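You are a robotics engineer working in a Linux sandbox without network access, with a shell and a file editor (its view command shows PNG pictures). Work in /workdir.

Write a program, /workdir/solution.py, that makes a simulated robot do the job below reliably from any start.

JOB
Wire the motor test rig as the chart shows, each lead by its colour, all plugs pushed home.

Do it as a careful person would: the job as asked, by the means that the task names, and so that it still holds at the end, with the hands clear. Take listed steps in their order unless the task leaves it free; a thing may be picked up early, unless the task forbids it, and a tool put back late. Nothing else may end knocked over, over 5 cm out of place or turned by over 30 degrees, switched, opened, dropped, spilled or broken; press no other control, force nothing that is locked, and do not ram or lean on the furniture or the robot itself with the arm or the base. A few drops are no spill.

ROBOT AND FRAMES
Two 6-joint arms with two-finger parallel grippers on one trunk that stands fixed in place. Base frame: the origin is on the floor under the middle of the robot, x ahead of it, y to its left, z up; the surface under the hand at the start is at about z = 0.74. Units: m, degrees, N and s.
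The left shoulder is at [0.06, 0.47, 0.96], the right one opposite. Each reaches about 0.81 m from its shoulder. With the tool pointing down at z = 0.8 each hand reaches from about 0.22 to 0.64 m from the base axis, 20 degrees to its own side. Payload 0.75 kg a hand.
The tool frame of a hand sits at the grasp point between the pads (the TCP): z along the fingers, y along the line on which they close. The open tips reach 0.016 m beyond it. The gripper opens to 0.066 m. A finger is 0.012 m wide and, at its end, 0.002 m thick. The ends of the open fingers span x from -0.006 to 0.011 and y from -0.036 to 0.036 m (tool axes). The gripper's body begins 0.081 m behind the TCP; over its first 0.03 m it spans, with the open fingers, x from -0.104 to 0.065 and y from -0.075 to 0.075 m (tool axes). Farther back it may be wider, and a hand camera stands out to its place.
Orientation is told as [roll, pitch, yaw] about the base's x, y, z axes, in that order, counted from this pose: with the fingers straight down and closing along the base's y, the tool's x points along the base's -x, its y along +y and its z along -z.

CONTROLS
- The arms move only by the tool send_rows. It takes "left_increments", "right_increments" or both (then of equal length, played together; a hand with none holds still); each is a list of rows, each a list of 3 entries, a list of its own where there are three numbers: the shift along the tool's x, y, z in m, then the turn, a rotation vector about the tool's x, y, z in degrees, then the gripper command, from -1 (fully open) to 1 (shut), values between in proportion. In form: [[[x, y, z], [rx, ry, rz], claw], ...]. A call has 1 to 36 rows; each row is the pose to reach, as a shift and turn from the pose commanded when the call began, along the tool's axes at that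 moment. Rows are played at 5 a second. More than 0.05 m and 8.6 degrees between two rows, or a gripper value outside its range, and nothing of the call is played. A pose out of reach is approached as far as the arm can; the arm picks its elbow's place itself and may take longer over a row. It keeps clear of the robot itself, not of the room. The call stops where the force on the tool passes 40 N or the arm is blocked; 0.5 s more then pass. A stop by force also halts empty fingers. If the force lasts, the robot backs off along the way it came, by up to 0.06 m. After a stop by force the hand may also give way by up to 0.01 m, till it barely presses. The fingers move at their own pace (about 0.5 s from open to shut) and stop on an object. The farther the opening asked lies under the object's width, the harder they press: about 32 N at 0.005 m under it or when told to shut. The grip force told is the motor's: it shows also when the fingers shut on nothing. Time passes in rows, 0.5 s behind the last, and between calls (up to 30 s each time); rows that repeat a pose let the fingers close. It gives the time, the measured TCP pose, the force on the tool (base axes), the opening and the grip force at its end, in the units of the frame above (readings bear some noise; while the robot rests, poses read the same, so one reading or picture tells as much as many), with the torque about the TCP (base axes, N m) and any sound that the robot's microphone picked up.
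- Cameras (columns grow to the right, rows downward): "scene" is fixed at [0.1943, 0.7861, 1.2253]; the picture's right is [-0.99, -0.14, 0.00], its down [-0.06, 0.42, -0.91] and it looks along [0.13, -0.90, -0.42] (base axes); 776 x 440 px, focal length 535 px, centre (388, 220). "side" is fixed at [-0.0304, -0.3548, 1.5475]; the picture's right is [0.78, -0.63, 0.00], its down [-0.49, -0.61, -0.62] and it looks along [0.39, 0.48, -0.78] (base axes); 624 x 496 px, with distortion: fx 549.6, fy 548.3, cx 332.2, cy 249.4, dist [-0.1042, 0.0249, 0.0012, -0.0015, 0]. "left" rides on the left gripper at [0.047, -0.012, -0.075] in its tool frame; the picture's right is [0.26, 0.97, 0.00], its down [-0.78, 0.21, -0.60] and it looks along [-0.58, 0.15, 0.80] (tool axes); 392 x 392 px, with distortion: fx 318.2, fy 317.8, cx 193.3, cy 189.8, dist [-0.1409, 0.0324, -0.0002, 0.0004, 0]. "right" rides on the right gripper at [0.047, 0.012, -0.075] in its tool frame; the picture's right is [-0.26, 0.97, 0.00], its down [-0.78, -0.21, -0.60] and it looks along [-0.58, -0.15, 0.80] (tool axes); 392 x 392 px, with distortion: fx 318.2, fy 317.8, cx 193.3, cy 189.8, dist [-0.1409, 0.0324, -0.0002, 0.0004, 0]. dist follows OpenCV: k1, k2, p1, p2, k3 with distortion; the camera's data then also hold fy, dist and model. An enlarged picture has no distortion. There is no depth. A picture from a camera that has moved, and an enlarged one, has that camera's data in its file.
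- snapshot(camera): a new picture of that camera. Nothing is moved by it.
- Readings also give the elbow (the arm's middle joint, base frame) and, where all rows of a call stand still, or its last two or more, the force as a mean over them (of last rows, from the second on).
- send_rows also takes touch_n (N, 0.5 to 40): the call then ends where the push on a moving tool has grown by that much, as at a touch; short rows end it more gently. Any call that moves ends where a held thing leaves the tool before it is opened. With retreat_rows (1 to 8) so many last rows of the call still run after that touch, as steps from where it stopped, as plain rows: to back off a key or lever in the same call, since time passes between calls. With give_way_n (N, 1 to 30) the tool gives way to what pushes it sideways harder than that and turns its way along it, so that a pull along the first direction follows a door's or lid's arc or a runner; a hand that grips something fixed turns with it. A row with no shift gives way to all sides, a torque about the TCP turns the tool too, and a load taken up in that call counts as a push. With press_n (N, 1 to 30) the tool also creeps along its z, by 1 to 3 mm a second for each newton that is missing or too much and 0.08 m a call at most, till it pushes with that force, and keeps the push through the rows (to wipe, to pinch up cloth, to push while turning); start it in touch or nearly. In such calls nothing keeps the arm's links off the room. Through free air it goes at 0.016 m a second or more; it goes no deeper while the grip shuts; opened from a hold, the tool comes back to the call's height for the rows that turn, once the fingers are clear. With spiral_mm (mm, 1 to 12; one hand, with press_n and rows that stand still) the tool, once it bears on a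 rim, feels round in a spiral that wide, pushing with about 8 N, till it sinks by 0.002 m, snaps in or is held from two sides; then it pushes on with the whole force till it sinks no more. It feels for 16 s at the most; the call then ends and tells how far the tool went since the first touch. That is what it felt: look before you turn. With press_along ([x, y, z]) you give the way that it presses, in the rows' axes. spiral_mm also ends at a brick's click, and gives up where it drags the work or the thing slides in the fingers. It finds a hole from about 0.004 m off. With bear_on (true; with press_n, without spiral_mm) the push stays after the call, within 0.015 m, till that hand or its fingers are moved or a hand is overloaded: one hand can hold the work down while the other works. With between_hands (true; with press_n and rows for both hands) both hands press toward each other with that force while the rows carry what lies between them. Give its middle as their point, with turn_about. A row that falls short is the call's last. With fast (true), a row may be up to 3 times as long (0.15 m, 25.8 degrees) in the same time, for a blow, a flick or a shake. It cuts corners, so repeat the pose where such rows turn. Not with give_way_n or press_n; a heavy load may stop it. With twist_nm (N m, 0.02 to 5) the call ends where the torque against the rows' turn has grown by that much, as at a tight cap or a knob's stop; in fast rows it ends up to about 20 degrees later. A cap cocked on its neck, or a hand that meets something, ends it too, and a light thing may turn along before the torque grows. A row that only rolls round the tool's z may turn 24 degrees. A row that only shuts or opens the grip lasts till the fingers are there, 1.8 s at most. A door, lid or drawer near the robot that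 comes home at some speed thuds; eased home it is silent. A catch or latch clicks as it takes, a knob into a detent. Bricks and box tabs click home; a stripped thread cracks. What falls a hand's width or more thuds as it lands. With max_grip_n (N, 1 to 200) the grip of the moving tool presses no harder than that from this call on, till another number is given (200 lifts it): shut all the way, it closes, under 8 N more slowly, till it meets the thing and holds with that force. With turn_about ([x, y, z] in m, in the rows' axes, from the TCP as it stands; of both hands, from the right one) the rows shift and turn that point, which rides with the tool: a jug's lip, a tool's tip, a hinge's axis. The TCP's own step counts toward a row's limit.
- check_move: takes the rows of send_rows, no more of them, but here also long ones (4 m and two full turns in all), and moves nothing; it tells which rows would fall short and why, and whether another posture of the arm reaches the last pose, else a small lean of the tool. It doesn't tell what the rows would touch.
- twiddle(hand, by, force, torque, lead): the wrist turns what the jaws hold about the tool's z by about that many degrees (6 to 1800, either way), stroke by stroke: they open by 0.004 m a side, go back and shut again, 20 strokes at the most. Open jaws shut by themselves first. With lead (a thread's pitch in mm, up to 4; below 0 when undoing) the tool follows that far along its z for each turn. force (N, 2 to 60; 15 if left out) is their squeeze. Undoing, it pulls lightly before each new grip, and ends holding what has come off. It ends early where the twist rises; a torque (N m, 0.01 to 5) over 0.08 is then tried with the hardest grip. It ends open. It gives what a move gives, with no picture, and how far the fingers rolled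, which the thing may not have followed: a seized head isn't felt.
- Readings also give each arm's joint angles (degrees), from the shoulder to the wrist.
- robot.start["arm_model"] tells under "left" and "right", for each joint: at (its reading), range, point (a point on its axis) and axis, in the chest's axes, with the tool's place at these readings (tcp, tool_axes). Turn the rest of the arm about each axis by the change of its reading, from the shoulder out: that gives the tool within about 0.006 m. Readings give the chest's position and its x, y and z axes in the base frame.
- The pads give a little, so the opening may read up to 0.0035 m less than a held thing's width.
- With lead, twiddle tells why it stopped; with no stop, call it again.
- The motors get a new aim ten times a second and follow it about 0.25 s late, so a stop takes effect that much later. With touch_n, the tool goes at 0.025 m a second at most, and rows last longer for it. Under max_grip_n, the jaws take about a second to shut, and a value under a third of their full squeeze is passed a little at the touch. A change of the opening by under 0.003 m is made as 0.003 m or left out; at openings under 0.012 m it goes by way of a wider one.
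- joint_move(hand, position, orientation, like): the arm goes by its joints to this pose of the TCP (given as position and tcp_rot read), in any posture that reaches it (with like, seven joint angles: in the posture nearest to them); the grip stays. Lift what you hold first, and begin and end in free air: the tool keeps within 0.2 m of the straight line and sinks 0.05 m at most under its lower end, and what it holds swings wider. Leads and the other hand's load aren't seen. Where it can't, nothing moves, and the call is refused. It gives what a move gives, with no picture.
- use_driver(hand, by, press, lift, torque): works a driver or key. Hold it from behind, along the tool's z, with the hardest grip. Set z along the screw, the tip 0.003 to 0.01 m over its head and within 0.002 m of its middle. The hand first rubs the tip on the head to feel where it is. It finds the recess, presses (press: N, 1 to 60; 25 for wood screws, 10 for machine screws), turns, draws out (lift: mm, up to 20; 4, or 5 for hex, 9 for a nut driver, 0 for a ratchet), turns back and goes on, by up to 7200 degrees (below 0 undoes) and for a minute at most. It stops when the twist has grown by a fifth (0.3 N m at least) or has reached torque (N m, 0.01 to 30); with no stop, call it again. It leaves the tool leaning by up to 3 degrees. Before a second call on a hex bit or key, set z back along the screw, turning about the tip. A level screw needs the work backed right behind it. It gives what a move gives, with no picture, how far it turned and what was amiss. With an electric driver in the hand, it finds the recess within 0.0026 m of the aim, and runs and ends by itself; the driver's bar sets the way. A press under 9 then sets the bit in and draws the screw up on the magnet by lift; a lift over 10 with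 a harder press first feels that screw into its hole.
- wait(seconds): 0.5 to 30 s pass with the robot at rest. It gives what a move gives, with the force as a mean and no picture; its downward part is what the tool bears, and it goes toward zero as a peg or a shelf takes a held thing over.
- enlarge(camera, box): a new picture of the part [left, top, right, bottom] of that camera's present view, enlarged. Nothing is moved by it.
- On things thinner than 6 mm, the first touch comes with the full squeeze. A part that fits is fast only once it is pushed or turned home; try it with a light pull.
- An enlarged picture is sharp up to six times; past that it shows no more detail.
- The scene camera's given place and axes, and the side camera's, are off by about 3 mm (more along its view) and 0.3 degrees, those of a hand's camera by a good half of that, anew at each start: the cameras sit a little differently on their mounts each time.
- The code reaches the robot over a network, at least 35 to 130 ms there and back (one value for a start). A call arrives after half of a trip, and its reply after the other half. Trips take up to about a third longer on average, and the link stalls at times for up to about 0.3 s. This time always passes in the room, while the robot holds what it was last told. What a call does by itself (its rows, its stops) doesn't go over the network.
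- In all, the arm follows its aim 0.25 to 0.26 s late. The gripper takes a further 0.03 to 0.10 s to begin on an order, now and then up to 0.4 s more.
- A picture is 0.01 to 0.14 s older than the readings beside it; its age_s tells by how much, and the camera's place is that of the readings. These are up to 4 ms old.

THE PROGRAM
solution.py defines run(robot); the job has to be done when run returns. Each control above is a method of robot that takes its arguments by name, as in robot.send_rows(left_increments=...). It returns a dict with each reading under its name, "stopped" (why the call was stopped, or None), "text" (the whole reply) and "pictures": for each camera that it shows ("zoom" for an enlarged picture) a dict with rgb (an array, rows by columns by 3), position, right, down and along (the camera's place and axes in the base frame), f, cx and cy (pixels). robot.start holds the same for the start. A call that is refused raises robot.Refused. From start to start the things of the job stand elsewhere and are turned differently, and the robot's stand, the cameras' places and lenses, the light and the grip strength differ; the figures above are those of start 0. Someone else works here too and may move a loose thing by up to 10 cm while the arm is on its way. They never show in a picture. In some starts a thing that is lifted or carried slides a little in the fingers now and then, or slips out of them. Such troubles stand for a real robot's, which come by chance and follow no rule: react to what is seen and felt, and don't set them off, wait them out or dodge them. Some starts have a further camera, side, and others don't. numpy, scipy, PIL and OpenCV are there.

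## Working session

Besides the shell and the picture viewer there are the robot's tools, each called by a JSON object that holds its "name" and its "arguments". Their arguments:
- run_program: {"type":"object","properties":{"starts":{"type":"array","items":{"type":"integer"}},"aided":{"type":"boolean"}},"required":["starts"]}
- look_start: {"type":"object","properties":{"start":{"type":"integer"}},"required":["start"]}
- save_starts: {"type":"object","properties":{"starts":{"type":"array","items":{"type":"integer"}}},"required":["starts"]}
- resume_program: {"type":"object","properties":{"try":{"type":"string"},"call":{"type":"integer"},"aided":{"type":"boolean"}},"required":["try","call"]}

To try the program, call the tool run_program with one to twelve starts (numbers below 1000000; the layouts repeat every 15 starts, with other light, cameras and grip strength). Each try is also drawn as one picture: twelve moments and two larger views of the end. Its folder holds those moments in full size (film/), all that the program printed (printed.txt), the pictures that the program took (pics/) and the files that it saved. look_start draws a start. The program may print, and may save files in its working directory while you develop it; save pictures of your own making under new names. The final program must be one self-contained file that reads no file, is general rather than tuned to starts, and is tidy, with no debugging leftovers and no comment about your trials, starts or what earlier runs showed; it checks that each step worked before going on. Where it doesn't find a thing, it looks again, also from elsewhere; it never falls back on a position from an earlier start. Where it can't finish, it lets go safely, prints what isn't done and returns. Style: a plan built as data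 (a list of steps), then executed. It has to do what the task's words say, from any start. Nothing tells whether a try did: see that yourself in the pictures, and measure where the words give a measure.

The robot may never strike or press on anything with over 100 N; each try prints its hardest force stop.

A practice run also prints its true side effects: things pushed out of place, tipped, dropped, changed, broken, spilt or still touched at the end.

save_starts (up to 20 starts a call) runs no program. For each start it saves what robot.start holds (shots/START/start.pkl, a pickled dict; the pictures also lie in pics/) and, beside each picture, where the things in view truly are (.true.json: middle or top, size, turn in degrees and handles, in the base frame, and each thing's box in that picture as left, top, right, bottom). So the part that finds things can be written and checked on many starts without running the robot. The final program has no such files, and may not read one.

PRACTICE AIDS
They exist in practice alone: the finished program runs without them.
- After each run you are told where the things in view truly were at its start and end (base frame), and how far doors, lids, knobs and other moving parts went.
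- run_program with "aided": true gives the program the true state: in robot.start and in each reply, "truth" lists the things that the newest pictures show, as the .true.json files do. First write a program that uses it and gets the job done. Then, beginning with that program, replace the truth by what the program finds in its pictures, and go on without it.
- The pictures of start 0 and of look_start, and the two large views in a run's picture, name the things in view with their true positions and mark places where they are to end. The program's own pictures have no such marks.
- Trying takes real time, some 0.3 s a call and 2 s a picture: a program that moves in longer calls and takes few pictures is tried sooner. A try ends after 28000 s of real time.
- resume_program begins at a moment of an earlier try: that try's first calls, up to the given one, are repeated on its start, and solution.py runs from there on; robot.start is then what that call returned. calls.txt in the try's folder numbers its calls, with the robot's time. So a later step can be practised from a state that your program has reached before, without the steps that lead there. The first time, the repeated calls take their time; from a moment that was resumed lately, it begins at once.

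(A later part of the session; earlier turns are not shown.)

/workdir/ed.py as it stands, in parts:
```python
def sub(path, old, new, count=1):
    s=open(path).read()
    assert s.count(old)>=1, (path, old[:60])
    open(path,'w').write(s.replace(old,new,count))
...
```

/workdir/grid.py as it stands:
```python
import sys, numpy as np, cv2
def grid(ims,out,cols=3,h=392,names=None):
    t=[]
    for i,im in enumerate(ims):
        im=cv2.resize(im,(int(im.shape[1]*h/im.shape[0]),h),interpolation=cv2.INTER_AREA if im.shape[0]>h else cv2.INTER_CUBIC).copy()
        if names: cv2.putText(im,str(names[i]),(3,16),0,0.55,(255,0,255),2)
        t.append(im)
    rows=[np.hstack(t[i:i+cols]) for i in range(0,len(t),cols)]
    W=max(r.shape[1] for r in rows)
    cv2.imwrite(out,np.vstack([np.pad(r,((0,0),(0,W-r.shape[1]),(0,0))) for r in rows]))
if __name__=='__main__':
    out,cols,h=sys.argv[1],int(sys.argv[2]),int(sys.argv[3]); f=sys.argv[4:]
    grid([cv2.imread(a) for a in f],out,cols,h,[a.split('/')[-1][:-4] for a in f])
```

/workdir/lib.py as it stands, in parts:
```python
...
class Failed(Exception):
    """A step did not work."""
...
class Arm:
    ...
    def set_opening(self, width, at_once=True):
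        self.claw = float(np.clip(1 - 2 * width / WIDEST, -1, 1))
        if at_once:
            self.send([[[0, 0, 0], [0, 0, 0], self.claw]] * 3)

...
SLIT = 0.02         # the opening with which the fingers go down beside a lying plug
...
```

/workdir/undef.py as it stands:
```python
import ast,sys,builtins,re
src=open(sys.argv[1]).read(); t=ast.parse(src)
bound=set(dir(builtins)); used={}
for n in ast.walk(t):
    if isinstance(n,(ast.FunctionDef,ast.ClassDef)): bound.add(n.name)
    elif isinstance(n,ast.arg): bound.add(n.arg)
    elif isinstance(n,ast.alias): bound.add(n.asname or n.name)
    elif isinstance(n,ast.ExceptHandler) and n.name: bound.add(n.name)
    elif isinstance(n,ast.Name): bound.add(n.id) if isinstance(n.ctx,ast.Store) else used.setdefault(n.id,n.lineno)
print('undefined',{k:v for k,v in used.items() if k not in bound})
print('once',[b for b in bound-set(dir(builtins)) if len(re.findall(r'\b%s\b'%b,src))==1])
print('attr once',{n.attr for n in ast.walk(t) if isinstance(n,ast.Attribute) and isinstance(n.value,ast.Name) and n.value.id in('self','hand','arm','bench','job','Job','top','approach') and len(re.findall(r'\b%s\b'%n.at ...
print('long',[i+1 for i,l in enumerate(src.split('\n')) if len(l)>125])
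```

```bash
cd /workdir && sed -n 1200,1560p lib.py
```

```text
            room = min([self.bench.room(drawn_back(tool, back), OPENING) for back in (0, 0.02, 0.04, HOVER)]
                       + [self.bench.room(goal @ grip, 2 * PLUG_HALF) - 0.003 for goal in goals])
            if room > 0.001:
                inner = 0.009 if site is self.plug else 0.005
                clutter = sum(self.top.share(CHART, site, along - 0.008, along + 0.008, side * inner, side * 0.014)
                              for side in (-1, 1))
                low, high = (self.risks(shaft(tool, SLIT / 2 + 0.002, *heights))[0]
                             for heights in ((0.003, 0.016), (0.016, 0.037)))
                repeats = sum(norm(gap(tool, way.site @ way.grip) * (1, 1, 1, 0.1, 0.1, 0.1)) < 0.005
                              for way in self.tried)
                yield (cost + 20 * clutter + max(0, 5 - 1000 * room) + 3 * repeats,
                       low + 0.5 * high + LEVERING * self.bench.levers(tool, SLIT), site, grip)

    def cheapest(self, hand, tool, shifts, risks, costs, rises):
        """The best of the shifts at which the hand can stand, its risk and its other cost."""
        best = shifts[0], 0, np.inf
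        for k in (risks + costs).argsort():
            if risks[k] + costs[k] >= sum(best[1:]):
                break
            tools = [level(*shifts[k], rise) @ tool for rise in rises]
            risk = risks[k] + LEVERING * self.bench.levers(tools[0], 2 * PLUG_HALF)
            if (risk + costs[k] < sum(best[1:]) and min(self.bench.room(pose, OPENING) for pose in tools) > 0.001
                    and hand.ease(*tools) > LEAST_EASE):
                best = shifts[k], risk, costs[k]
        return best

    def landing(self, hand, tool):
        """Where the fingers come down."""
        risks = self.risks(shaft(level(0, 0, RISE) @ tool, 0.002, RISE, 0.037), LANDINGS)
        return self.cheapest(hand, tool, LANDINGS, risks, 150 * norm(LANDINGS, axis=1), (RISE, HOVER))

    def leaving(self, hand, site, tool, landing, dragging):
        """Where to lift the plug, or where to drag it so that it lies free and near neither boxes nor robot."""
        arm = site[:2, 3] - self.plug[:2, 3]
        pulled = np.maximum(SHIFTS @ arm, 0)[:, None] * arm / (arm @ arm + 1e-9)
        bend = 40 * norm(arm) ** 3          # how far the cord bends aside before the plug follows
        moves = pulled + (SHIFTS - pulled) * np.maximum(1 - bend / (norm(SHIFTS - pulled, axis=1)[:, None] + 1e-9), 0)
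        x = self.plug[0, 3] + moves[:, 0]
        zones = ((0.4, ABOVE_NOSE), (0.4, AT_WAIST), (0.2, SURROUNDINGS)) if dragging else ((1, ABOVE_NOSE),)
        risks = (self.risks(shaft(tool, 0.002, 0.008, 0.037), SHIFTS, landing)
                 + sum(weight * self.risks(carried(self.plug, zone), moves) for weight, zone in zones))
        costs = 60 * norm(SHIFTS - landing, axis=1) + (400 if dragging else 1000) * np.maximum(x - BEHIND, 0)
        if dragging:
            costs += 200 * np.maximum(-0.14 - x, 0) + 500 * np.maximum(0.025 - norm(moves, axis=1), 0)
        for name in self.bench.filled.intersection(CHART[self.colour]):
            stretch = norm(site[:2, 3] + SHIFTS - self.bench.seat(name)[:2, 3], axis=1) + norm(arm)
            costs += 500 * np.maximum(stretch - LEAD_LENGTH + 0.01, 0)
        return self.cheapest(hand, tool, SHIFTS, risks, costs, (0, 0.04))

    def best(self, goals=(), dragging=False):
        """The best hand and way to lift the plug and bring it to the goals, or to drag it clear; or None."""
        best, grips = None, self.rated(self.dragging_grips() if dragging else self.lifting_grips(), goals)
        for (cost, risk, site, grip), hand in product(sorted(grips, key=lambda row: row[0] + row[1]), self.hands):
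            if best and best.merit > 10 - cost - risk:
                break
            ease = hand.ease(*[pose @ grip for pose in (*goals, site)], drawn_back(site @ grip, HOVER))
            if ease > LEAST_EASE:
                landing, risk_in, cost_in = self.landing(hand, site @ grip)
                leaving, risk_out, cost_out = self.leaving(hand, site, site @ grip, landing, dragging)
                merit = min(ease / DEG, 10) - cost - cost_in - cost_out - risk - risk_in - risk_out
                if merit > (best.merit if best else -np.inf):
                    astride = site is not self.plug and risk + risk_in < 2
                    best = Choice(merit, risk + risk_in + risk_out, hand, Way(site, grip, landing, leaving, astride))
                    _parts = np.round([risk, risk_in, risk_out], 1).tolist()  # dev
        log("choose", "drag" * dragging, mm(self.plug[:2, 3]), "%.0f" % (yaw_of(self.plug) / DEG), best and ("%.1f r%s %s tilt %.0f along %.0f" % (best.merit, _parts, best.hand.arm.name, np.arcsin(best.way.grip[0, 2]) / DEG, 1e3 * carried(inv(self.plug) @ best.way.site @ best.way.grip, FINGER_TIP)[0]), mm(best.way.landing).tolist(), mm(best.way.leaving).tolist()))  # dev
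        return best


# ---------------------------------------------------------------- the job

STATIONS = (0.27, 0.15, 0.04, -0.04, -0.15, -0.27)      # the y from which the table is scanned
LEG = 0.125                                             # from the back of a plug to the middle of its lead
SPREAD = 0.13                                           # how far apart a lead's ends lie without dragging each other
RISKY = 8                                               # the risk from which a plug is first dragged clear
TUG = 9                                                 # N; the pull on a lead that tells that it has caught


def parking_pose(arm):
    return level(0.24, 0.38 * arm.side, 0.97) @ leaning(5 * DEG)


class Job:
    """The steps that a plan is made of."""

    def __init__(self, robot):
        self.robot, self.arms = robot, [Arm(robot, "left"), Arm(robot, "right")]
        self.bench, self.hands, self.busy = None, [], None
        self.last_seen, self.crossings, self.pushed_again, self.home = {}, set(), set(), set()
        self.lifts, self.drags, self.doubted = ({colour: [] for colour in CHART} for _ in range(3))

    def use(self, hand):
        """Park the hand that has been at work, unless it is this one."""
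        if self.busy not in (None, hand):
            arm = self.busy.arm
            arm.follow(arm.route(arm.pose, self.bench.rig @ raised(self.busy.pose, 0.14), parking_pose(arm)), 0.035)
            arm.unwind()
        self.busy = hand
        return hand

    def visit(self, goals, opening):
        """Bring a hand to the first of the poses that either can reach with ease; returns that hand."""
        goal, hand = max(product(goals, sorted(self.hands, key=lambda hand: hand is not self.busy)),
                         key=lambda pair: min(pair[1].ease(pair[0]), 3 * DEG))
        self.use(hand).travel(goal, opening)
        return hand

    def park(self):
        self.use(None)

    def fixed_views(self):
        names = [name for name in ("scene", "side") if name in self.robot.start["pictures"]]
        return [(View(reply["pictures"][name]), []) for name in names
                for reply in (self.robot.start, self.robot.snapshot(camera=name))]

    def hand_views(self):
        views = []
        for arm in self.arms:
            for y in (0.22, 0.06):
                arm.follow(arm.route(arm.pose, level(0.29, y * arm.side, 0.98) @ leaning(18 * DEG)), 0.035)
                views.append((arm.look(), arm.fingers()))
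            arm.follow(arm.route(arm.pose, parking_pose(arm)), 0.035)
        return views

    def find_rig(self, cameras):
        """Find the row of boxes roughly, by the "fixed" cameras or by those on the "hands"."""
        for arm in self.arms:
            arm.follow([parking_pose(arm)], 0.04)
            arm.find_mount()
        row, agreement = find_row(self.fixed_views() if cameras == "fixed" else self.hand_views())
        log("row", row, agreement, [arm.mount_found for arm in self.arms])  # dev
        if agreement < 0.12:
            raise Failed("the rig is not to be seen")
        self.bench = Bench(self.arms, row)
        self.hands = [Hand(arm, self.bench) for arm in self.arms]
        _T["bench"] = self.bench  # dev

    def calibrate(self, side):
        """Let a hand look at the boxes, from low down only once it has seen them, to learn its arm's errors."""
        hand, own, good = self.use(self.hands[side < 0]), 1 - side, 0
        for index, back, y, z, tilt, yaw in ((own, 0.14, 0, 0.13, 25, 0), (own, 0.09, -0.02, 0.07, 30, 0),
                                             (1, 0.15, 0.09, 0.12, 30, -10), (1, 0.11, 0.04, 0.07, 33, 0)):
            if z < 0.1 and not good:
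                continue
            goal = self.bench.box(index) @ level(-back, y * side, z, yaw * side * DEG) @ leaning(tilt * DEG)
            while hand.ease(goal) < 0 and goal[1, 3] * side < 0.2 and index == 1:
                goal = level(0, 0.02 * side, 0) @ goal
            hand.fly(goal)
            if not hand.arm.mount_found:
                hand.arm.find_mount()
            hand.look(tries=12, needed=0.62 if good else 0.75)
            good += hand.sighted
        if good < 2:
            raise Failed("the %s hand does not see the boxes" % hand.arm.name)

    def scan(self, top, y, x=-0.17):
        goals = [level(x - 0.012 * k, np.clip(y, -0.33, 0.33), 0.17) @ leaning((3 * k - 10) * DEG) for k in range(7)]
        top.add(self.visit(goals, WIDEST).look())
        save_top(top)  # dev

    def survey(self):
        top = TopView()
        for y in STATIONS[::-1]:
            self.scan(top, y)
        self.last_seen = {colour: [pose for pose, score in top.plugs(colour, 2) if score > 0.5] for colour in CHART}
        self.crossings = top.crossings()

    def wiring_order(self):
        """The leads in an order in which none drags one that lies on it, and finished ones cover few loose plugs."""
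        ys = {colour: [self.bench.socket(name)[1, 3] for name in names] for colour, names in CHART.items()}

        def cover(colour, plug):
            left, right = ys[colour]
            vertex = (-0.05 - np.sqrt(LEG ** 2 - ((left - right) / 2) ** 2), (left + right) / 2)
            corners = np.array([(0, left), (-0.05, left), vertex, (-0.05, right), (0, right)], np.float32)
            inside = cv2.pointPolygonTest(corners, tuple(plug[:2, 3]), True)
            return ramp(abs(inside), 0.035, 0.01) + 0.3 * (inside > 0)

        def harm(first, later):
            travel = max((abs(plug[1, 3] - np.mean(ys[first])) for plug in self.last_seen[first]), default=0.1)
            drags = (later, first) in self.crossings
            return sum(cover(first, plug) for plug in self.last_seen[later]) + 15 * travel * drags

        return min(permutations(CHART), key=lambda order: sum(harm(*pair) for pair in combinations(order, 2)))

    def find_loose(self, colour, count):
        """At most so many plugs of a colour that lie on the table, from left to right, and the map that shows them."""
        top, found = TopView(), []
        near = np.mean([pose[1, 3] for pose in self.last_seen[colour] or map(self.bench.socket, CHART[colour])])
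        stations = sorted(STATIONS, key=lambda y: abs(y - near))
        places = [(near, -0.17)] + [(y, x) for ys in (stations[:3], stations[3:]) for x in (-0.17, -0.24) for y in ys]
        for k, place in enumerate(places):
            self.scan(top, *place)
            found = top.plugs(colour, count, self.doubted[colour])
            if sum(score > (0.78 if k < 3 else 0.66) for _, score in found) == count:
                break
        plugs = sorted([pose for pose, score in found if score > 0.5], key=lambda pose: -pose[1, 3])
        if not plugs:
            raise Failed("no loose %s plug is to be seen" % colour)
        self.last_seen[colour] = plugs
        return plugs, top

    def choose(self, colour, names):
        """Which loose plug to take next, for which socket and how; without a choice if it has to be moved first."""
        plugs, top = self.find_loose(colour, len(names))
        tried = self.lifts[colour] + self.drags[colour]
        approaches = [Approach(self.hands, top, colour, plug, tried) for plug in plugs]
        if not all(approach.is_open() for approach in approaches):
            for y, x in ((0.07, -0.19), (-0.06, -0.12)):
                self.scan(top, np.mean([plug[1, 3] for plug in plugs]) + y, x)
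        options = []
        for name, approach, twin in zip(names, approaches * 2, (plugs * 2)[len(plugs) - 1::-1] * 2):
            seat = self.bench.seat(name)
            choice = approach.best([seat, seat @ level(-0.05, 0, 0)])
            spread = (seat[1, 3] - twin[1, 3]) * (1 if name == names[0] else -1)
            options.append(((choice.merit if choice else -25) - 50 * max(3 * (SPREAD - spread), spread - SPREAD),
                            name, approach, choice))
        return max(options, key=lambda option: option[0])[1:]

    def pick_up(self, colour, choice):
        choice.hand.tug = min(TUG + 4 * len(self.lifts[colour]), 30)
        self.lifts[colour].append(choice.way)
        try:
            self.use(choice.hand).pick_up(choice.way, colour)
        except Misread:
            self.doubted[colour].append(choice.way.site)
            raise

    def drag_clear(self, approach):
        """Draw a plug out from under other leads or away from the boxes; tells whether there was a way to."""
        colour, choice = approach.colour, approach.best(dragging=True)
        if choice:
            choice.hand.tug = min(TUG + 2 * len(self.drags[colour]), 20)
            self.drags[colour].append(choice.way)
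            self.use(choice.hand).drag(choice.way, colour)
        return bool(choice)

    def bring_within_reach(self, approach, choice, name):
        """Lay a plug on a free spot from which it is easier to take to its socket; tells whether there was one."""
        colour, plug, seat, grip = approach.colour, approach.plug, self.bench.seat(name), grip_pose(20 * DEG)
        spots = [level(x, y + shift, PLUG_HALF, yaw * DEG) for x in (-0.1, -0.13, -0.16) for shift in (0, -0.025, 0.025)
                 for y in (plug[1, 3], inv(self.bench.rig)[1, 3], seat[1, 3]) for yaw in (0, -45, 45)]

        def worth(spot):
            rest = level(*spot[:3, 3], (yaw_of(spot) + yaw_of(plug)) / 2)       # the cord turns it back half way
            ease = max(hand.ease(rest @ grip, seat @ grip) for hand in self.hands)
            clutter = approach.top.share(CHART.keys() - {colour}, rest, -0.04, 0.04, -0.03, 0.03)
            return 5 * min(ease, 5 * DEG) - 3 * clutter - norm(gap(plug, spot)[:3])

        spot = max((spot for spot in spots if choice.hand.ease(spot @ choice.way.grip) > 0), key=worth, default=None)
        if spot is not None:
            log("relay to", mm(spot[:3, 3]), yaw_of(spot) / DEG, worth(spot))  # dev
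            self.pick_up(colour, choice)
            choice.hand.carry(raised(spot, 0.04))
            choice.hand.lay_down(spot)
            self.last_seen[colour] = [spot]
        return spot is not None

    def connect(self, colour):
        """Put one of a lead's loose plugs into one of its empty sockets."""
        names = [name for name in CHART[colour] if name not in self.bench.filled]
        if not names:
            return
        log("=== connect", colour, names)  # dev
        for _ in range(5):
            name, approach, direct = self.choose(colour, names)
            choice = direct or approach.best()
            bearable = RISKY + 5 * (len(self.drags[colour]) - len(self.lifts[colour]))
            if not (choice and choice.risk < bearable) and self.drag_clear(approach):
                continue
            if direct:
                break
            if not (choice and self.bring_within_reach(approach, choice, name) or self.drag_clear(approach)):
                self.doubted[colour].append(approach.plug)
                raise Failed("the %s plug lies where no hand can take it" % colour)
        else:
            raise Failed("the %s plug cannot be brought to %s" % (colour, name))
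        log("--> ", name)  # dev
        hand, y, via_y = choice.hand, self.bench.seat(name)[1, 3], None
        self.pick_up(colour, choice)
        twins = [plug[1, 3] for plug in self.last_seen[colour] if plug is not approach.plug]
        if twins and approach.plug[0, 3] < -0.08:
            via_y = max(y, twins[0] + 0.12) if name == names[0] else min(y, twins[0] - 0.12)
            if hand.ease(level(BEHIND, via_y, CARRY_HEIGHT) @ inv(hand.held)) < 0:
                via_y = None
        hand.carry(hand.before(name, 0.026), via_y)
        hand.insert(name)
        self.bench.filled.add(name)
        self.lifts[colour], self.drags[colour], self.doubted[colour] = [], [], []
        self.last_seen[colour] = [level(0, np.clip(twin, y - 0.18, y + 0.18), 0) for twin in twins]
        hand.let_go()

    def inspect(self, name):
        """Look whether a socket's plug is there and home, and push it again if it sticks out."""
        self.home.discard(name)
        for tilts in ((25, 20, 30), (15, 10, 20), (35, 30, 20)):
            goals = [drawn_back(self.bench.seat(name) @ grip_pose(tilt * DEG), HOVER) for tilt in tilts]
            hand = self.visit(goals, OPENING)
            plug = hand.seated(name)
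            if plug is not None:
                break
        else:
            self.bench.filled.discard(name)
            return
        self.bench.filled.add(name)
        if (inv(self.bench.seat(name)) @ plug)[0, 3] < (-0.0014 if name in self.pushed_again else -0.0008):
            hand.push_again(name, plug)
            self.pushed_again.add(name)
            raise Failed("the plug in %s stood out and was pushed again" % name)
        self.home.add(name)

    def recover(self):
        """Lay down what the working hand holds, and park the hand."""
        hand = self.busy
        with suppress(Failed, self.robot.Refused):
            if hand and hand.held is not None and hand.lifted_from is not None:
                plug = hand.pose @ hand.held
                hand.move_plug(level(np.clip(-0.057 - plug[0, 3], -0.045, 0), 0, 0) @ plug, stride=0.008)
                hand.carry(raised(hand.lifted_from, 0.04))
                hand.lay_down(hand.lifted_from)
        with suppress(Failed, self.robot.Refused):
            if hand and (hand.held is not None or hand.pose[2, 3] < 0.07):
                hand.let_go()
        with suppress(self.robot.Refused):
            self.park()


def execute(job, plan, each_needed=False):
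    """Run the steps in turn, each up to three times; tells whether it got to the end."""
    for step, *arguments in plan:
        for _ in range(3):
            try:
                step(job, *arguments)
                break
            except (Failed, job.robot.Refused, np.linalg.LinAlgError, cv2.error) as trouble:
                print("Step %s: %s." % (" ".join(map(str, [step.__name__, *arguments])), trouble))
                log("FAILED", step.__name__, arguments, trouble)  # dev
                job.recover()
        else:
            if each_needed:
                return False
    return True


def run(robot):
    job = Job(robot)
    openings = [[(Job.find_rig, cameras), (Job.calibrate, 1), (Job.calibrate, -1), (Job.survey,)]
                for cameras in ("fixed", "hands")]
    if any(execute(job, plan, each_needed=True) for plan in openings):
        order = job.wiring_order()
        log("plan", order)  # dev
        plan = [(Job.connect, colour) for colour in order for _ in CHART[colour]]
        plan += [(Job.inspect, name) for name in reversed(SOCKETS)]
        for _ in range(4):
            execute(job, plan)
            if job.home == set(SOCKETS):
                break
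    execute(job, [(Job.park,)])
    for name in SOCKETS:
        if name not in job.home:
            print("Not done: no %s plug is home in %s." % (COLOUR_FOR[name], name))
```

```bash
cd /workdir && cat pic.py && python3 pic.py runs/029_start157 330 364 4 300 && sed -n '/\[346 /p' runs/029_start157/dev.txt | cut -c1-900; ls runs/029_start157 runs/029_start157/film; sed -n 340,356p runs/029_start157/calls.txt | cut -c1-200
```

```text
"""pic.py run from to [cols h]: the pictures that the program took between two calls"""
import sys,pickle,glob,cv2
from grid import grid
run,a,b=sys.argv[1],int(sys.argv[2]),int(sys.argv[3])
L=pickle.load(open(run+'/log.pkl','rb'))['log']
files=sorted((f for f in glob.glob(run+'/pics/*.png')),key=lambda f:int(f.split('/')[-1].split('_')[0]))
calls=[(i+1,n) for i,(n,k,o) in enumerate(L) if n in('snapshot','enlarge')]
files=[f for f in files if not f.split('/')[-1].startswith('000')]
print(len(files),len(calls))
sel=[(c,f) for (c,n),f in zip(calls,files) if a<=c<=b and (n=='snapshot' or len(sys.argv)>6)]
grid([cv2.imread(f) for c,f in sel],'v/a.png',int(sys.argv[4]) if len(sys.argv)>4 else 5,int(sys.argv[5]) if len(sys.argv)>5 else 330,[c for c,f in sel])
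158 158
[346   580s] STOP stopped in row 25 (right hand): the force on the tool passed its limit at 50 N (the readings are from after the stop); the commanded pose is now the measured one
[346   580s] === connect blue ['OUT B']
runs/029_start157:
calls.txt
dev.txt
film
film.png
fits
log.pkl
pics
printed.txt
solution.py
tops

runs/029_start157/film:
00_0s.png
01_23s.png
02_68s.png
03_97s.png
04_142s.png
05_179s.png
06_252s.png
07_314s.png
08_436s.png
09_541s.png
10_712s.png
11_776s.png
340 567.5 s send_rows
341 568.5 s send_rows
342 569.6 s send_rows
343 571.0 s send_rows
344 572.4 s send_rows
345 574.1 s send_rows
346 580.5 s send_rows
347 584.0 s send_rows
348 584.0 s snapshot
349 585.7 s send_rows
350 585.8 s snapshot
351 588.1 s send_rows
352 588.2 s snapshot
353 591.3 s send_rows
354 594.5 s send_rows
355 594.5 s snapshot
356 596.9 s send_rows
```

View /workdir/v/a.png

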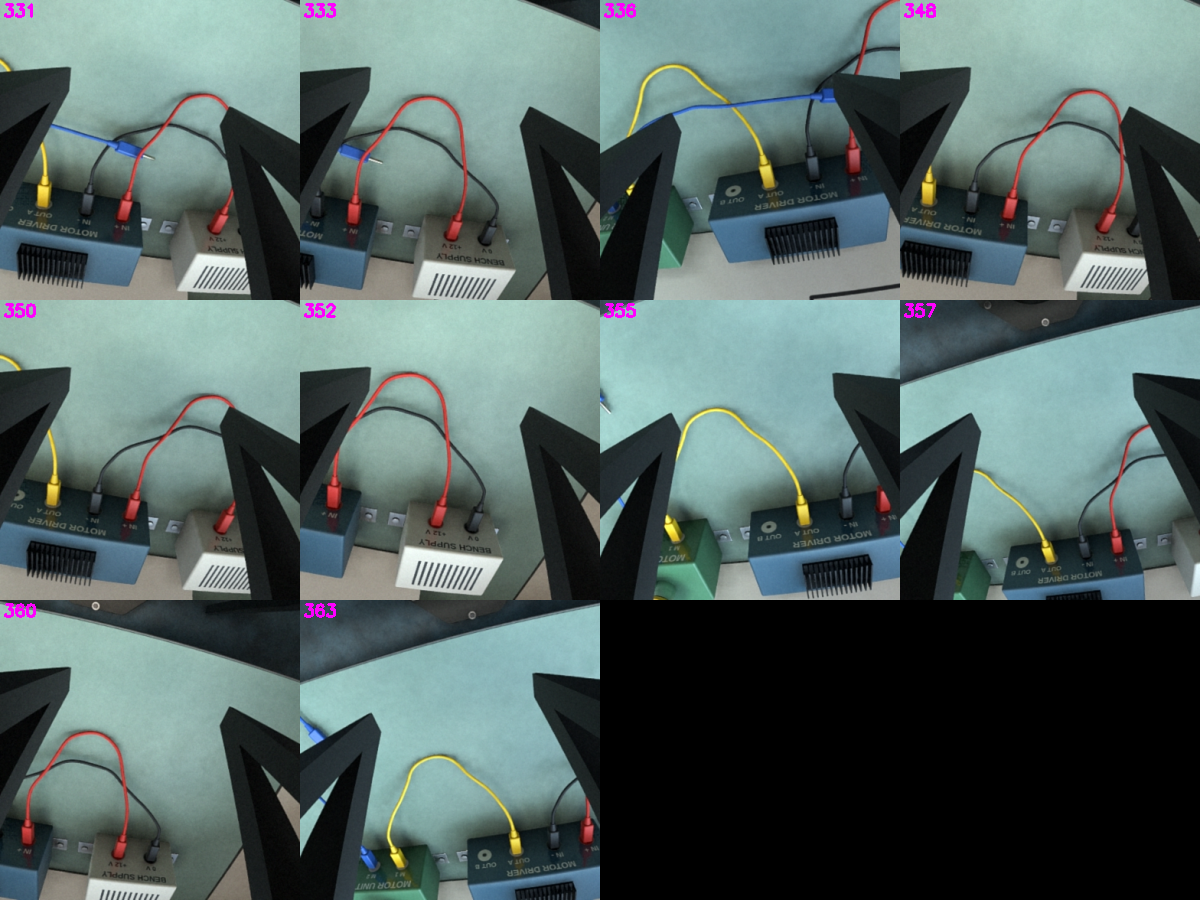

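```bash
cd /workdir && grep -h "width " runs/02[4-9]_*/dev.txt | awk '{print $NF}' | sort -n | uniq -c | head -40; grep -l "closed on nothing" runs/02[4-9]_*/dev.txt; grep -n "def close_at" -A8 src/*.py; grep -n "def let_go" -A8 src/*.py; cat ed.py
```

```text
      8 0.0
      2 0.0012
      2 0.0013
      4 0.0014
      5 0.0015
      3 0.0016
      2 0.0017
      4 0.0018
      3 0.0019
      1 0.002
      1 0.0021
      3 0.0022
     12 0.0023
      4 0.0024
      1 0.0025
      2 0.0027
      1 0.0028
     14 0.0106
      4 0.0107
     80 0.0108
     67 0.0109
     55 0.011
      1 0.0119
      4 0.0154
      8 0.0157
runs/025_start112/dev.txt
runs/026_start121/dev.txt
runs/027_start127/dev.txt
runs/028_start142/dev.txt
runs/029_start157/dev.txt
src/f_hand.py:134:    def close_at(self, tool, least, most=0.0128):
src/f_hand.py-135-        """Close the fingers at a pose, on something whose width lies between these limits."""
src/f_hand.py-136-        self.go(tool, stride=0.008, within=0.003)
src/f_hand.py-137-        self.arm.set_opening(0)
src/f_hand.py-138-        log("  width", self.arm.width)  # dev
src/f_hand.py-139-        if not least < self.arm.width < most:
src/f_hand.py-140-            raise Failed("the fingers closed on %s" % ("nothing" if self.arm.width < 0.01 else "too much"))
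src/f_hand.py-141-
src/f_hand.py-142-    def close_on(self, plug, grip, **limits):
src/f_hand.py:256:    def let_go(self):
src/f_hand.py-257-        """Draw the hand back, open unless it is shut on nothing."""
src/f_hand.py-258-        self.held = None
src/f_hand.py-259-        if self.arm.width > EMPTY:
src/f_hand.py-260-            self.arm.set_opening(OPENING)
src/f_hand.py-261-        self.go(drawn_back(self.pose, HOVER), stride=0.015)
src/f_hand.py-262-
src/f_hand.py-263-    def lay_down(self, spot):
src/f_hand.py-264-        self.move_plug(raised(spot, 0.025), raised(spot, PLUG_HALF + 0.001), stride=0.01)
def sub(path, old, new, count=1):
    s=open(path).read()
    assert s.count(old)>=1, (path, old[:60])
    open(path,'w').write(s.replace(old,new,count))
def between(path, a, b, new):
    s=open(path).read(); i=s.index(a); j=s.index(b,i)
    open(path,'w').write(s[:i]+new+s[j:])
```

```bash
cd /workdir && cat > e8.py <<'EOF'
from ed import *
sub('src/f_hand.py', '''        if not least < self.arm.width < most:
            raise Failed("the fingers closed on %s" % ("nothing" if self.arm.width < 0.01 else "too much"))
''', '''        width = self.arm.width
        if not least < width < most:
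            self.arm.set_opening(SLIT)      # even shut fingers may have trapped a cord
            raise Failed("the fingers closed on %s" % ("too little" if width <= least else "too much"))
''')
sub('src/f_hand.py', '"""Draw the hand back, open unless it is shut on nothing."""', '"""Draw the hand back, open unless it came down shut and still is."""')
EOF
python3 e8.py && ./build.sh /dev/null && cp solution.py v/solution_030_dev.py && grep -v '# dev$' lib.py > solution.py && cp solution.py v/solution_030.py && python3 undef.py solution.py; awk 'length>120' solution.py; grep -n "log(\|save_top\|truth\|_T\[\|six(\|mm(" solution.py; wc -l solution.py; python3 -m pyflakes solution.py 2>&1 | head
```

```text
undefined {}
once []
attr once set()
long []
355:    logs = np.log(np.asarray(rgb, np.float32) + 10)
692:    darker = np.log((ground[..., 1] + 10.0) / (rgb[..., 1] + 10.0))
757:        inky = ramp(np.log((ground.max(-1) + 10.0) / (rgb.max(-1) + 10.0)), 0.4, 0.6) * ramp(vivid, 0.4, 0.3)
1540 solution.py
python3.13: No module named pyflakes
```

{"name": "run_program", "arguments": {"starts": [172,173,166,167,161,163,160,165]}}

```text
start 172: the program ran to its end; ended at 1492 s after 847 calls; force stops 0; side effects: none; picture: runs/030_start172/film.png
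truly, at the start (base frame, m): black test lead middle [0.327, 0.051, 0.743]; black banana plug middle [0.411, 0.103, 0.746], turned -74.0 degrees; black banana plug middle [0.425, 0.052, 0.746], turned -73.0 degrees; red test lead middle [0.319, 0.209, 0.743]; red banana plug middle [0.417, 0.223, 0.746], turned -98.0 degrees; red banana plug middle [0.41, 0.171, 0.746], turned -98.0 degrees; yellow test lead middle [0.317, -0.251, 0.743]; yellow banana plug middle [0.402, -0.2, 0.746], turned -75.0 degrees; yellow banana plug middle [0.416, -0.25, 0.746], turned -75.0 degrees; blue test lead middle [0.343, 0.013, 0.744]; blue banana plug middle [0.439, -0.016, 0.746], turned -123.0 degrees; blue banana plug middle [0.409, -0.059, 0.746], turned -120.0 degrees
truly, at the end (base frame, m): black test lead middle [0.426, 0.115, 0.757]; black banana plug middle [0.5, 0.217, 0.774], turned -90.0 degrees; black banana plug middle [0.5, 0.014, 0.774], turned -90.0 degrees; red test lead middle [0.41, 0.114, 0.758]; red banana plug middle [0.5, 0.173, 0.774], turned -90.0 degrees; red banana plug middle [0.5, 0.056, 0.774], turned -90.0 degrees; yellow test lead middle [0.415, -0.113, 0.757]; yellow banana plug middle [0.5, -0.034, 0.774], turned -89.0 degrees; yellow banana plug middle [0.5, -0.193, 0.774], turned -90.0 degrees; blue test lead middle [0.416, -0.152, 0.759]; blue banana plug middle [0.5, -0.076, 0.774], turned -90.0 degrees; blue banana plug middle [0.5, -0.237, 0.774], turned -90.0 degrees; transistor block middle [0.482, -0.498, 0.766], turned -90.0 degrees; block holder middle [0.447, -0.55, 0.748], turned -90.0 degrees
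Step connect blue: the fingers closed on too little.
Step connect blue: the fingers closed on too little.
Step connect blue: the fingers closed on too little.
Step connect blue: the fingers closed on too little.
Step connect blue: the fingers closed on too little.
Step connect blue: the fingers closed on too little.
Step connect blue: the fingers closed on too little.
Step connect blue: the fingers closed on too little.
Step connect blue: the fingers closed on too little.
Step connect blue: the fingers closed on too little.
Step connect blue: the fingers closed on too little.
Step connect blue: the fingers closed on too little.
Step connect blue: the fingers closed on too little.
Step connect blue: the fingers closed on too much.
Step connect blue: the fingers closed on too much.
Step connect blue: the fingers closed on too little.
Step connect blue: the right arm does not get there.

start 173: the program ran to its end; ended at 671 s after 426 calls; force stops 0; side effects: none; picture: runs/030_start173/film.png
truly, at the start (base frame, m): black test lead middle [0.311, 0.049, 0.743]; black banana plug middle [0.385, 0.114, 0.746], turned -64.0 degrees; black banana plug middle [0.408, 0.068, 0.746], turned -64.0 degrees; red test lead middle [0.314, 0.158, 0.743]; red banana plug middle [0.397, 0.212, 0.746], turned -72.0 degrees; red banana plug middle [0.413, 0.163, 0.746], turned -72.0 degrees; yellow test lead middle [0.284, -0.211, 0.743]; yellow banana plug middle [0.383, -0.217, 0.746], turned -109.0 degrees; yellow banana plug middle [0.366, -0.266, 0.746], turned -109.0 degrees; blue test lead middle [0.327, -0.044, 0.743]; blue banana plug middle [0.414, 0.003, 0.746], turned -77.0 degrees; blue banana plug middle [0.425, -0.047, 0.746], turned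 -77.0 degrees
truly, at the end (base frame, m): black test lead middle [0.374, 0.114, 0.763]; black banana plug middle [0.45, 0.217, 0.774], turned -89.0 degrees; black banana plug middle [0.45, 0.014, 0.774], turned -90.0 degrees; red test lead middle [0.36, 0.117, 0.758]; red banana plug middle [0.45, 0.173, 0.774], turned -90.0 degrees; red banana plug middle [0.45, 0.056, 0.774], turned -90.0 degrees; yellow test lead middle [0.368, -0.123, 0.76]; yellow banana plug middle [0.45, -0.034, 0.774], turned -90.0 degrees; yellow banana plug middle [0.45, -0.193, 0.774], turned -90.0 degrees; blue test lead middle [0.366, -0.149, 0.758]; blue banana plug middle [0.45, -0.076, 0.774], turned -90.0 degrees; blue banana plug middle [0.45, -0.237, 0.774], turned -90.0 degrees; blue resistor block middle [0.362, -0.498, 0.765], turned -90.0 degrees; capacitor block middle [0.362, -0.55, 0.766], turned -90.0 degrees; transistor block middle [0.432, -0.498, 0.766], turned -90.0 degrees; block holder middle [0.397, -0.55, 0.748], turned -90.0 degrees

start 166: the program ran to its end; ended at 1122 s after 721 calls; force stops 0; side effects: none; picture: runs/030_start166/film.png
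truly, at the start (base frame, m): black test lead middle [0.334, 0.249, 0.743]; black banana plug middle [0.432, 0.256, 0.746], turned -101.0 degrees; black banana plug middle [0.422, 0.205, 0.746], turned -101.0 degrees; red test lead middle [0.318, 0.399, 0.743]; red banana plug middle [0.416, 0.386, 0.746], turned -113.0 degrees; red banana plug middle [0.395, 0.338, 0.746], turned -113.0 degrees; yellow test lead middle [0.242, -0.057, 0.743]; yellow banana plug middle [0.317, 0.007, 0.746], turned -65.0 degrees; yellow banana plug middle [0.339, -0.04, 0.746], turned -65.0 degrees; blue test lead middle [0.252, 0.11, 0.743]; blue banana plug middle [0.344, 0.147, 0.746], turned -84.0 degrees; blue banana plug middle [0.349, 0.095, 0.746], turned -84.0 degrees; wiring chart middle [0.645, 0.065, 0.873], turned -89.0 degrees; blue resistor block middle [0.362, -0.348, 0.765], turned -90.0 degrees
truly, at the end (base frame, m): black test lead middle [0.374, 0.265, 0.765]; black banana plug middle [0.45, 0.367, 0.774], turned -90.0 degrees; black banana plug middle [0.45, 0.164, 0.774], turned -90.0 degrees; red test lead middle [0.36, 0.264, 0.758]; red banana plug middle [0.45, 0.323, 0.774], turned -90.0 degrees; red banana plug middle [0.45, 0.206, 0.774], turned -90.0 degrees; yellow test lead middle [0.367, 0.027, 0.757]; yellow banana plug middle [0.45, 0.116, 0.774], turned -90.0 degrees; yellow banana plug middle [0.45, -0.043, 0.774], turned -90.0 degrees; blue test lead middle [0.368, 0.004, 0.759]; blue banana plug middle [0.45, 0.074, 0.774], turned -90.0 degrees; blue banana plug middle [0.45, -0.087, 0.774], turned -90.0 degrees; capacitor block middle [0.362, -0.4, 0.766], turned -90.0 degrees; blue resistor block middle [0.362, -0.348, 0.765], turned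 -90.0 degrees; lamp block middle [0.362, -0.452, 0.768], turned -90.0 degrees; block holder middle [0.397, -0.4, 0.748], turned -90.0 degrees
Step connect red: the plug sits badly in the fingers.
Step connect black: the plug does not go into 0 V.
Step connect yellow: the plug sits badly in the fingers.
Step connect blue: the plug sits badly in the fingers.
Step inspect M 1: the plug in M 1 stood out and was pushed again.
Step inspect OUT B: the plug in OUT B stood out and was pushed again.
Step inspect 0 V: the plug in 0 V stood out and was pushed again.

start 167: the program ran to its end; ended at 801 s after 445 calls; force stops 0; side effects: none; picture: runs/030_start167/film.png
truly, at the start (base frame, m): black test lead middle [0.388, 0.095, 0.743]; black banana plug middle [0.486, 0.106, 0.746], turned -99.0 degrees; black banana plug middle [0.478, 0.054, 0.746], turned -99.0 degrees; red test lead middle [0.378, 0.244, 0.743]; red banana plug middle [0.475, 0.263, 0.746], turned -94.0 degrees; red banana plug middle [0.471, 0.211, 0.746], turned -94.0 degrees; yellow test lead middle [0.306, -0.243, 0.743]; yellow banana plug middle [0.383, -0.18, 0.746], turned -66.0 degrees; yellow banana plug middle [0.404, -0.228, 0.746], turned -66.0 degrees; blue test lead middle [0.354, -0.058, 0.743]; blue banana plug middle [0.428, 0.007, 0.746], turned -64.0 degrees; blue banana plug middle [0.451, -0.04, 0.746], turned -64.0 degrees; wiring chart middle [0.716, 0.032, 0.873], turned -87.0 degrees
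truly, at the end (base frame, m): black test lead middle [0.424, 0.115, 0.763]; black banana plug middle [0.5, 0.217, 0.774], turned -89.0 degrees; black banana plug middle [0.5, 0.014, 0.774], turned -90.0 degrees; red test lead middle [0.409, 0.115, 0.759]; red banana plug middle [0.5, 0.173, 0.774], turned -90.0 degrees; red banana plug middle [0.5, 0.056, 0.774], turned -90.0 degrees; yellow test lead middle [0.417, -0.122, 0.758]; yellow banana plug middle [0.5, -0.034, 0.774], turned -90.0 degrees; yellow banana plug middle [0.5, -0.193, 0.774], turned -90.0 degrees; blue test lead middle [0.418, -0.145, 0.759]; blue banana plug middle [0.5, -0.076, 0.774], turned -90.0 degrees; blue banana plug middle [0.5, -0.237, 0.774], turned -90.0 degrees; blue resistor block middle [0.412, -0.498, 0.765], turned -90.0 degrees; capacitor block middle [0.412, -0.55, 0.766], turned -90.0 degrees; transistor block middle [0.482, -0.498, 0.766], turned -90.0 degrees; lamp block middle [0.412, -0.602, 0.768], turned -90.0 degrees

start 161: the program ran to its end; ended at 844 s after 537 calls; force stops 0; side effects: none; picture: runs/030_start161/film.png
truly, at the start (base frame, m): black test lead middle [0.27, 0.046, 0.744]; black banana plug middle [0.373, 0.061, 0.746], turned -92.0 degrees; black banana plug middle [0.355, 0.006, 0.746], turned -96.0 degrees; red test lead middle [0.306, 0.198, 0.743]; red banana plug middle [0.403, 0.218, 0.746], turned -94.0 degrees; red banana plug middle [0.4, 0.166, 0.746], turned -94.0 degrees; yellow test lead middle [0.327, -0.269, 0.743]; yellow banana plug middle [0.419, -0.231, 0.746], turned -83.0 degrees; yellow banana plug middle [0.425, -0.283, 0.746], turned -83.0 degrees; blue test lead middle [0.301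, -0.019, 0.743]; blue banana plug middle [0.397, -0.038, 0.746], turned -117.0 degrees; blue banana plug middle [0.375, -0.086, 0.746], turned -118.0 degrees; wiring chart middle [0.66, -0.03, 0.873], turned -91.0 degrees
truly, at the end (base frame, m): black test lead middle [0.374, 0.064, 0.761]; black banana plug middle [0.45, 0.167, 0.774], turned -90.0 degrees; black banana plug middle [0.45, -0.036, 0.774], turned -90.0 degrees; red test lead middle [0.361, 0.073, 0.757]; red banana plug middle [0.45, 0.123, 0.774], turned -90.0 degrees; red banana plug middle [0.45, 0.006, 0.774], turned -90.0 degrees; yellow test lead middle [0.367, -0.172, 0.762]; yellow banana plug middle [0.45, -0.084, 0.774], turned -90.0 degrees; yellow banana plug middle [0.45, -0.243, 0.774], turned -90.0 degrees; blue test lead middle [0.366, -0.208, 0.758]; blue banana plug middle [0.45, -0.126, 0.774], turned -90.0 degrees; blue banana plug middle [0.45, -0.287, 0.774], turned -90.0 degrees; blue resistor block middle [0.362, -0.548, 0.765], turned -90.0 degrees; capacitor block middle [0.362, -0.6, 0.766], turned -90.0 degrees; transistor block middle [0.432, -0.548, 0.766], turned -90.0 degrees; block holder middle [0.397, -0.6, 0.748], turned -90.0 degrees

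start 163: the program ran to its end; ended at 1535 s after 878 calls; force stops 1, the hardest at 40 N; side effects: none; picture: runs/030_start163/film.png
truly, at the start (base frame, m): black test lead middle [0.265, 0.052, 0.744]; black banana plug middle [0.358, 0.017, 0.746], turned -125.0 degrees; black banana plug middle [0.326, -0.025, 0.746], turned -125.0 degrees; red test lead middle [0.267, 0.117, 0.744]; red banana plug middle [0.345, 0.181, 0.746], turned -63.0 degrees; red banana plug middle [0.361, 0.133, 0.746], turned -64.0 degrees; yellow test lead middle [0.318, -0.362, 0.743]; yellow banana plug middle [0.384, -0.288, 0.746], turned -57.0 degrees; yellow banana plug middle [0.412, -0.331, 0.746], turned -57.0 degrees; blue test lead middle [0.333, 0.03, 0.743]; blue banana plug middle [0.428, 0.001, 0.746], turned -123.0 degrees; blue banana plug middle [0.4, -0.042, 0.746], turned -123.0 degrees; blue resistor block middle [0.362, -0.548, 0.765], turned -90.0 degrees; transistor block middle [0.432, -0.548, 0.766], turned -90.0 degrees; wiring chart middle [0.646, -0.089, 0.873], turned -89.0 degrees; capacitor block middle [0.362, -0.6, 0.766], turned -90.0 degrees
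truly, at the end (base frame, m): black test lead middle [0.406, 0.07, 0.768]; black banana plug middle [0.45, 0.167, 0.774], turned -90.0 degrees; black banana plug middle [0.45, -0.036, 0.774], turned -90.0 degrees; red test lead middle [0.36, 0.064, 0.757]; red banana plug middle [0.45, 0.123, 0.774], turned -90.0 degrees; red banana plug middle [0.45, 0.006, 0.774], turned -90.0 degrees; yellow test lead middle [0.364, -0.163, 0.76]; yellow banana plug middle [0.45, -0.084, 0.774], turned -90.0 degrees; yellow banana plug middle [0.45, -0.243, 0.774], turned -90.0 degrees; blue test lead middle [0.366, -0.206, 0.757]; blue banana plug middle [0.45, -0.126, 0.774], turned -90.0 degrees; blue banana plug middle [0.45, -0.287, 0.774], turned -90.0 degrees; blue resistor block middle [0.362, -0.548, 0.765], turned -90.0 degrees; capacitor block middle [0.362, -0.6, 0.766], turned -90.0 degrees; transistor block middle [0.432, -0.548, 0.766], turned -90.0 degrees; block holder middle [0.397, -0.6, 0.748], turned -90.0 degrees
Step connect black: the black plug is not where it was seen.
Step connect black: the plug does not go into 0 V.
Step connect black: the black plug is not where it was seen.
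Step connect blue: the right hand is held up.
Step connect black: the fingers closed on too little.
Step connect black: the black plug is not where it was seen.
Step connect black: the black plug is not where it was seen.
Step connect black: the black plug is not where it was seen.
Step connect black: the fingers closed on too much.

start 160: the program ran to its end; ended at 789 s after 490 calls; force stops 0; side effects: none; picture: runs/030_start160/film.png
truly, at the start (base frame, m): black test lead middle [0.363, -0.049, 0.743]; black banana plug middle [0.422, 0.03, 0.746], turned -52.0 degrees; black banana plug middle [0.454, -0.011, 0.746], turned -52.0 degrees; red test lead middle [0.311, 0.178, 0.743]; red banana plug middle [0.41, 0.174, 0.746], turned -108.0 degrees; red banana plug middle [0.394, 0.125, 0.746], turned -108.0 degrees; yellow test lead middle [0.387, -0.222, 0.744]; yellow banana plug middle [0.485, -0.242, 0.746], turned -114.0 degrees; yellow banana plug middle [0.464, -0.281, 0.746], turned -114.0 degrees; blue test lead middle [0.381, -0.193, 0.745]; blue banana plug middle [0.435, -0.119, 0.746], turned -61.0 degrees; blue banana plug middle [0.486, -0.164, 0.746], turned -62.0 degrees
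truly, at the end (base frame, m): black test lead middle [0.425, 0.116, 0.76]; black banana plug middle [0.5, 0.217, 0.774], turned -90.0 degrees; black banana plug middle [0.5, 0.014, 0.774], turned -90.0 degrees; red test lead middle [0.409, 0.108, 0.765]; red banana plug middle [0.5, 0.173, 0.774], turned -90.0 degrees; red banana plug middle [0.499, 0.056, 0.774], turned -90.0 degrees; yellow test lead middle [0.414, -0.113, 0.761]; yellow banana plug middle [0.5, -0.034, 0.774], turned -90.0 degrees; yellow banana plug middle [0.5, -0.193, 0.774], turned -90.0 degrees; blue test lead middle [0.415, -0.157, 0.762]; blue banana plug middle [0.5, -0.076, 0.774], turned -90.0 degrees; blue banana plug middle [0.5, -0.237, 0.774], turned -72.0 degrees; blue resistor block middle [0.412, -0.498, 0.765], turned -90.0 degrees; capacitor block middle [0.412, -0.55, 0.766], turned -90.0 degrees; transistor block middle [0.482, -0.498, 0.766], turned -90.0 degrees; lamp block middle [0.412, -0.602, 0.768], turned -90.0 degrees
Step inspect +12 V: the plug in +12 V stood out and was pushed again.

start 165: the program ran to its end; ended at 696 s after 428 calls; force stops 0; side effects: none; picture: runs/030_start165/film.png
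truly, at the start (base frame, m): black test lead middle [0.238, 0.041, 0.743]; black banana plug middle [0.322, 0.092, 0.746], turned -74.0 degrees; black banana plug middle [0.337, 0.042, 0.746], turned -74.0 degrees; red test lead middle [0.239, 0.265, 0.743]; red banana plug middle [0.337, 0.282, 0.746], turned -95.0 degrees; red banana plug middle [0.332, 0.23, 0.746], turned -95.0 degrees; yellow test lead middle [0.268, -0.193, 0.743]; yellow banana plug middle [0.351, -0.138, 0.746], turned -72.0 degrees; yellow banana plug middle [0.367, -0.187, 0.746], turned -72.0 degrees; blue test lead middle [0.29, -0.096, 0.743]; blue banana plug middle [0.36, -0.026, 0.746], turned -61.0 degrees; blue banana plug middle [0.386, -0.072, 0.746], turned -61.0 degrees; wiring chart middle [0.668, 0.005, 0.873], turned -90.0 degrees; blue resistor block middle [0.362, -0.448, 0.765], turned -90.0 degrees
truly, at the end (base frame, m): black test lead middle [0.376, 0.167, 0.76]; black banana plug middle [0.45, 0.267, 0.774], turned -90.0 degrees; black banana plug middle [0.45, 0.064, 0.774], turned -90.0 degrees; red test lead middle [0.36, 0.163, 0.758]; red banana plug middle [0.45, 0.223, 0.774], turned -90.0 degrees; red banana plug middle [0.45, 0.106, 0.774], turned -90.0 degrees; yellow test lead middle [0.365, -0.061, 0.76]; yellow banana plug middle [0.45, 0.016, 0.774], turned -90.0 degrees; yellow banana plug middle [0.45, -0.143, 0.774], turned -90.0 degrees; blue test lead middle [0.365, -0.107, 0.758]; blue banana plug middle [0.45, -0.026, 0.774], turned -90.0 degrees; blue banana plug middle [0.45, -0.187, 0.774], turned -90.0 degrees; blue resistor block middle [0.362, -0.448, 0.765], turned -90.0 degrees; capacitor block middle [0.362, -0.5, 0.766], turned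 -90.0 degrees; transistor block middle [0.432, -0.448, 0.766], turned -90.0 degrees; lamp block middle [0.362, -0.552, 0.768], turned -90.0 degrees
```

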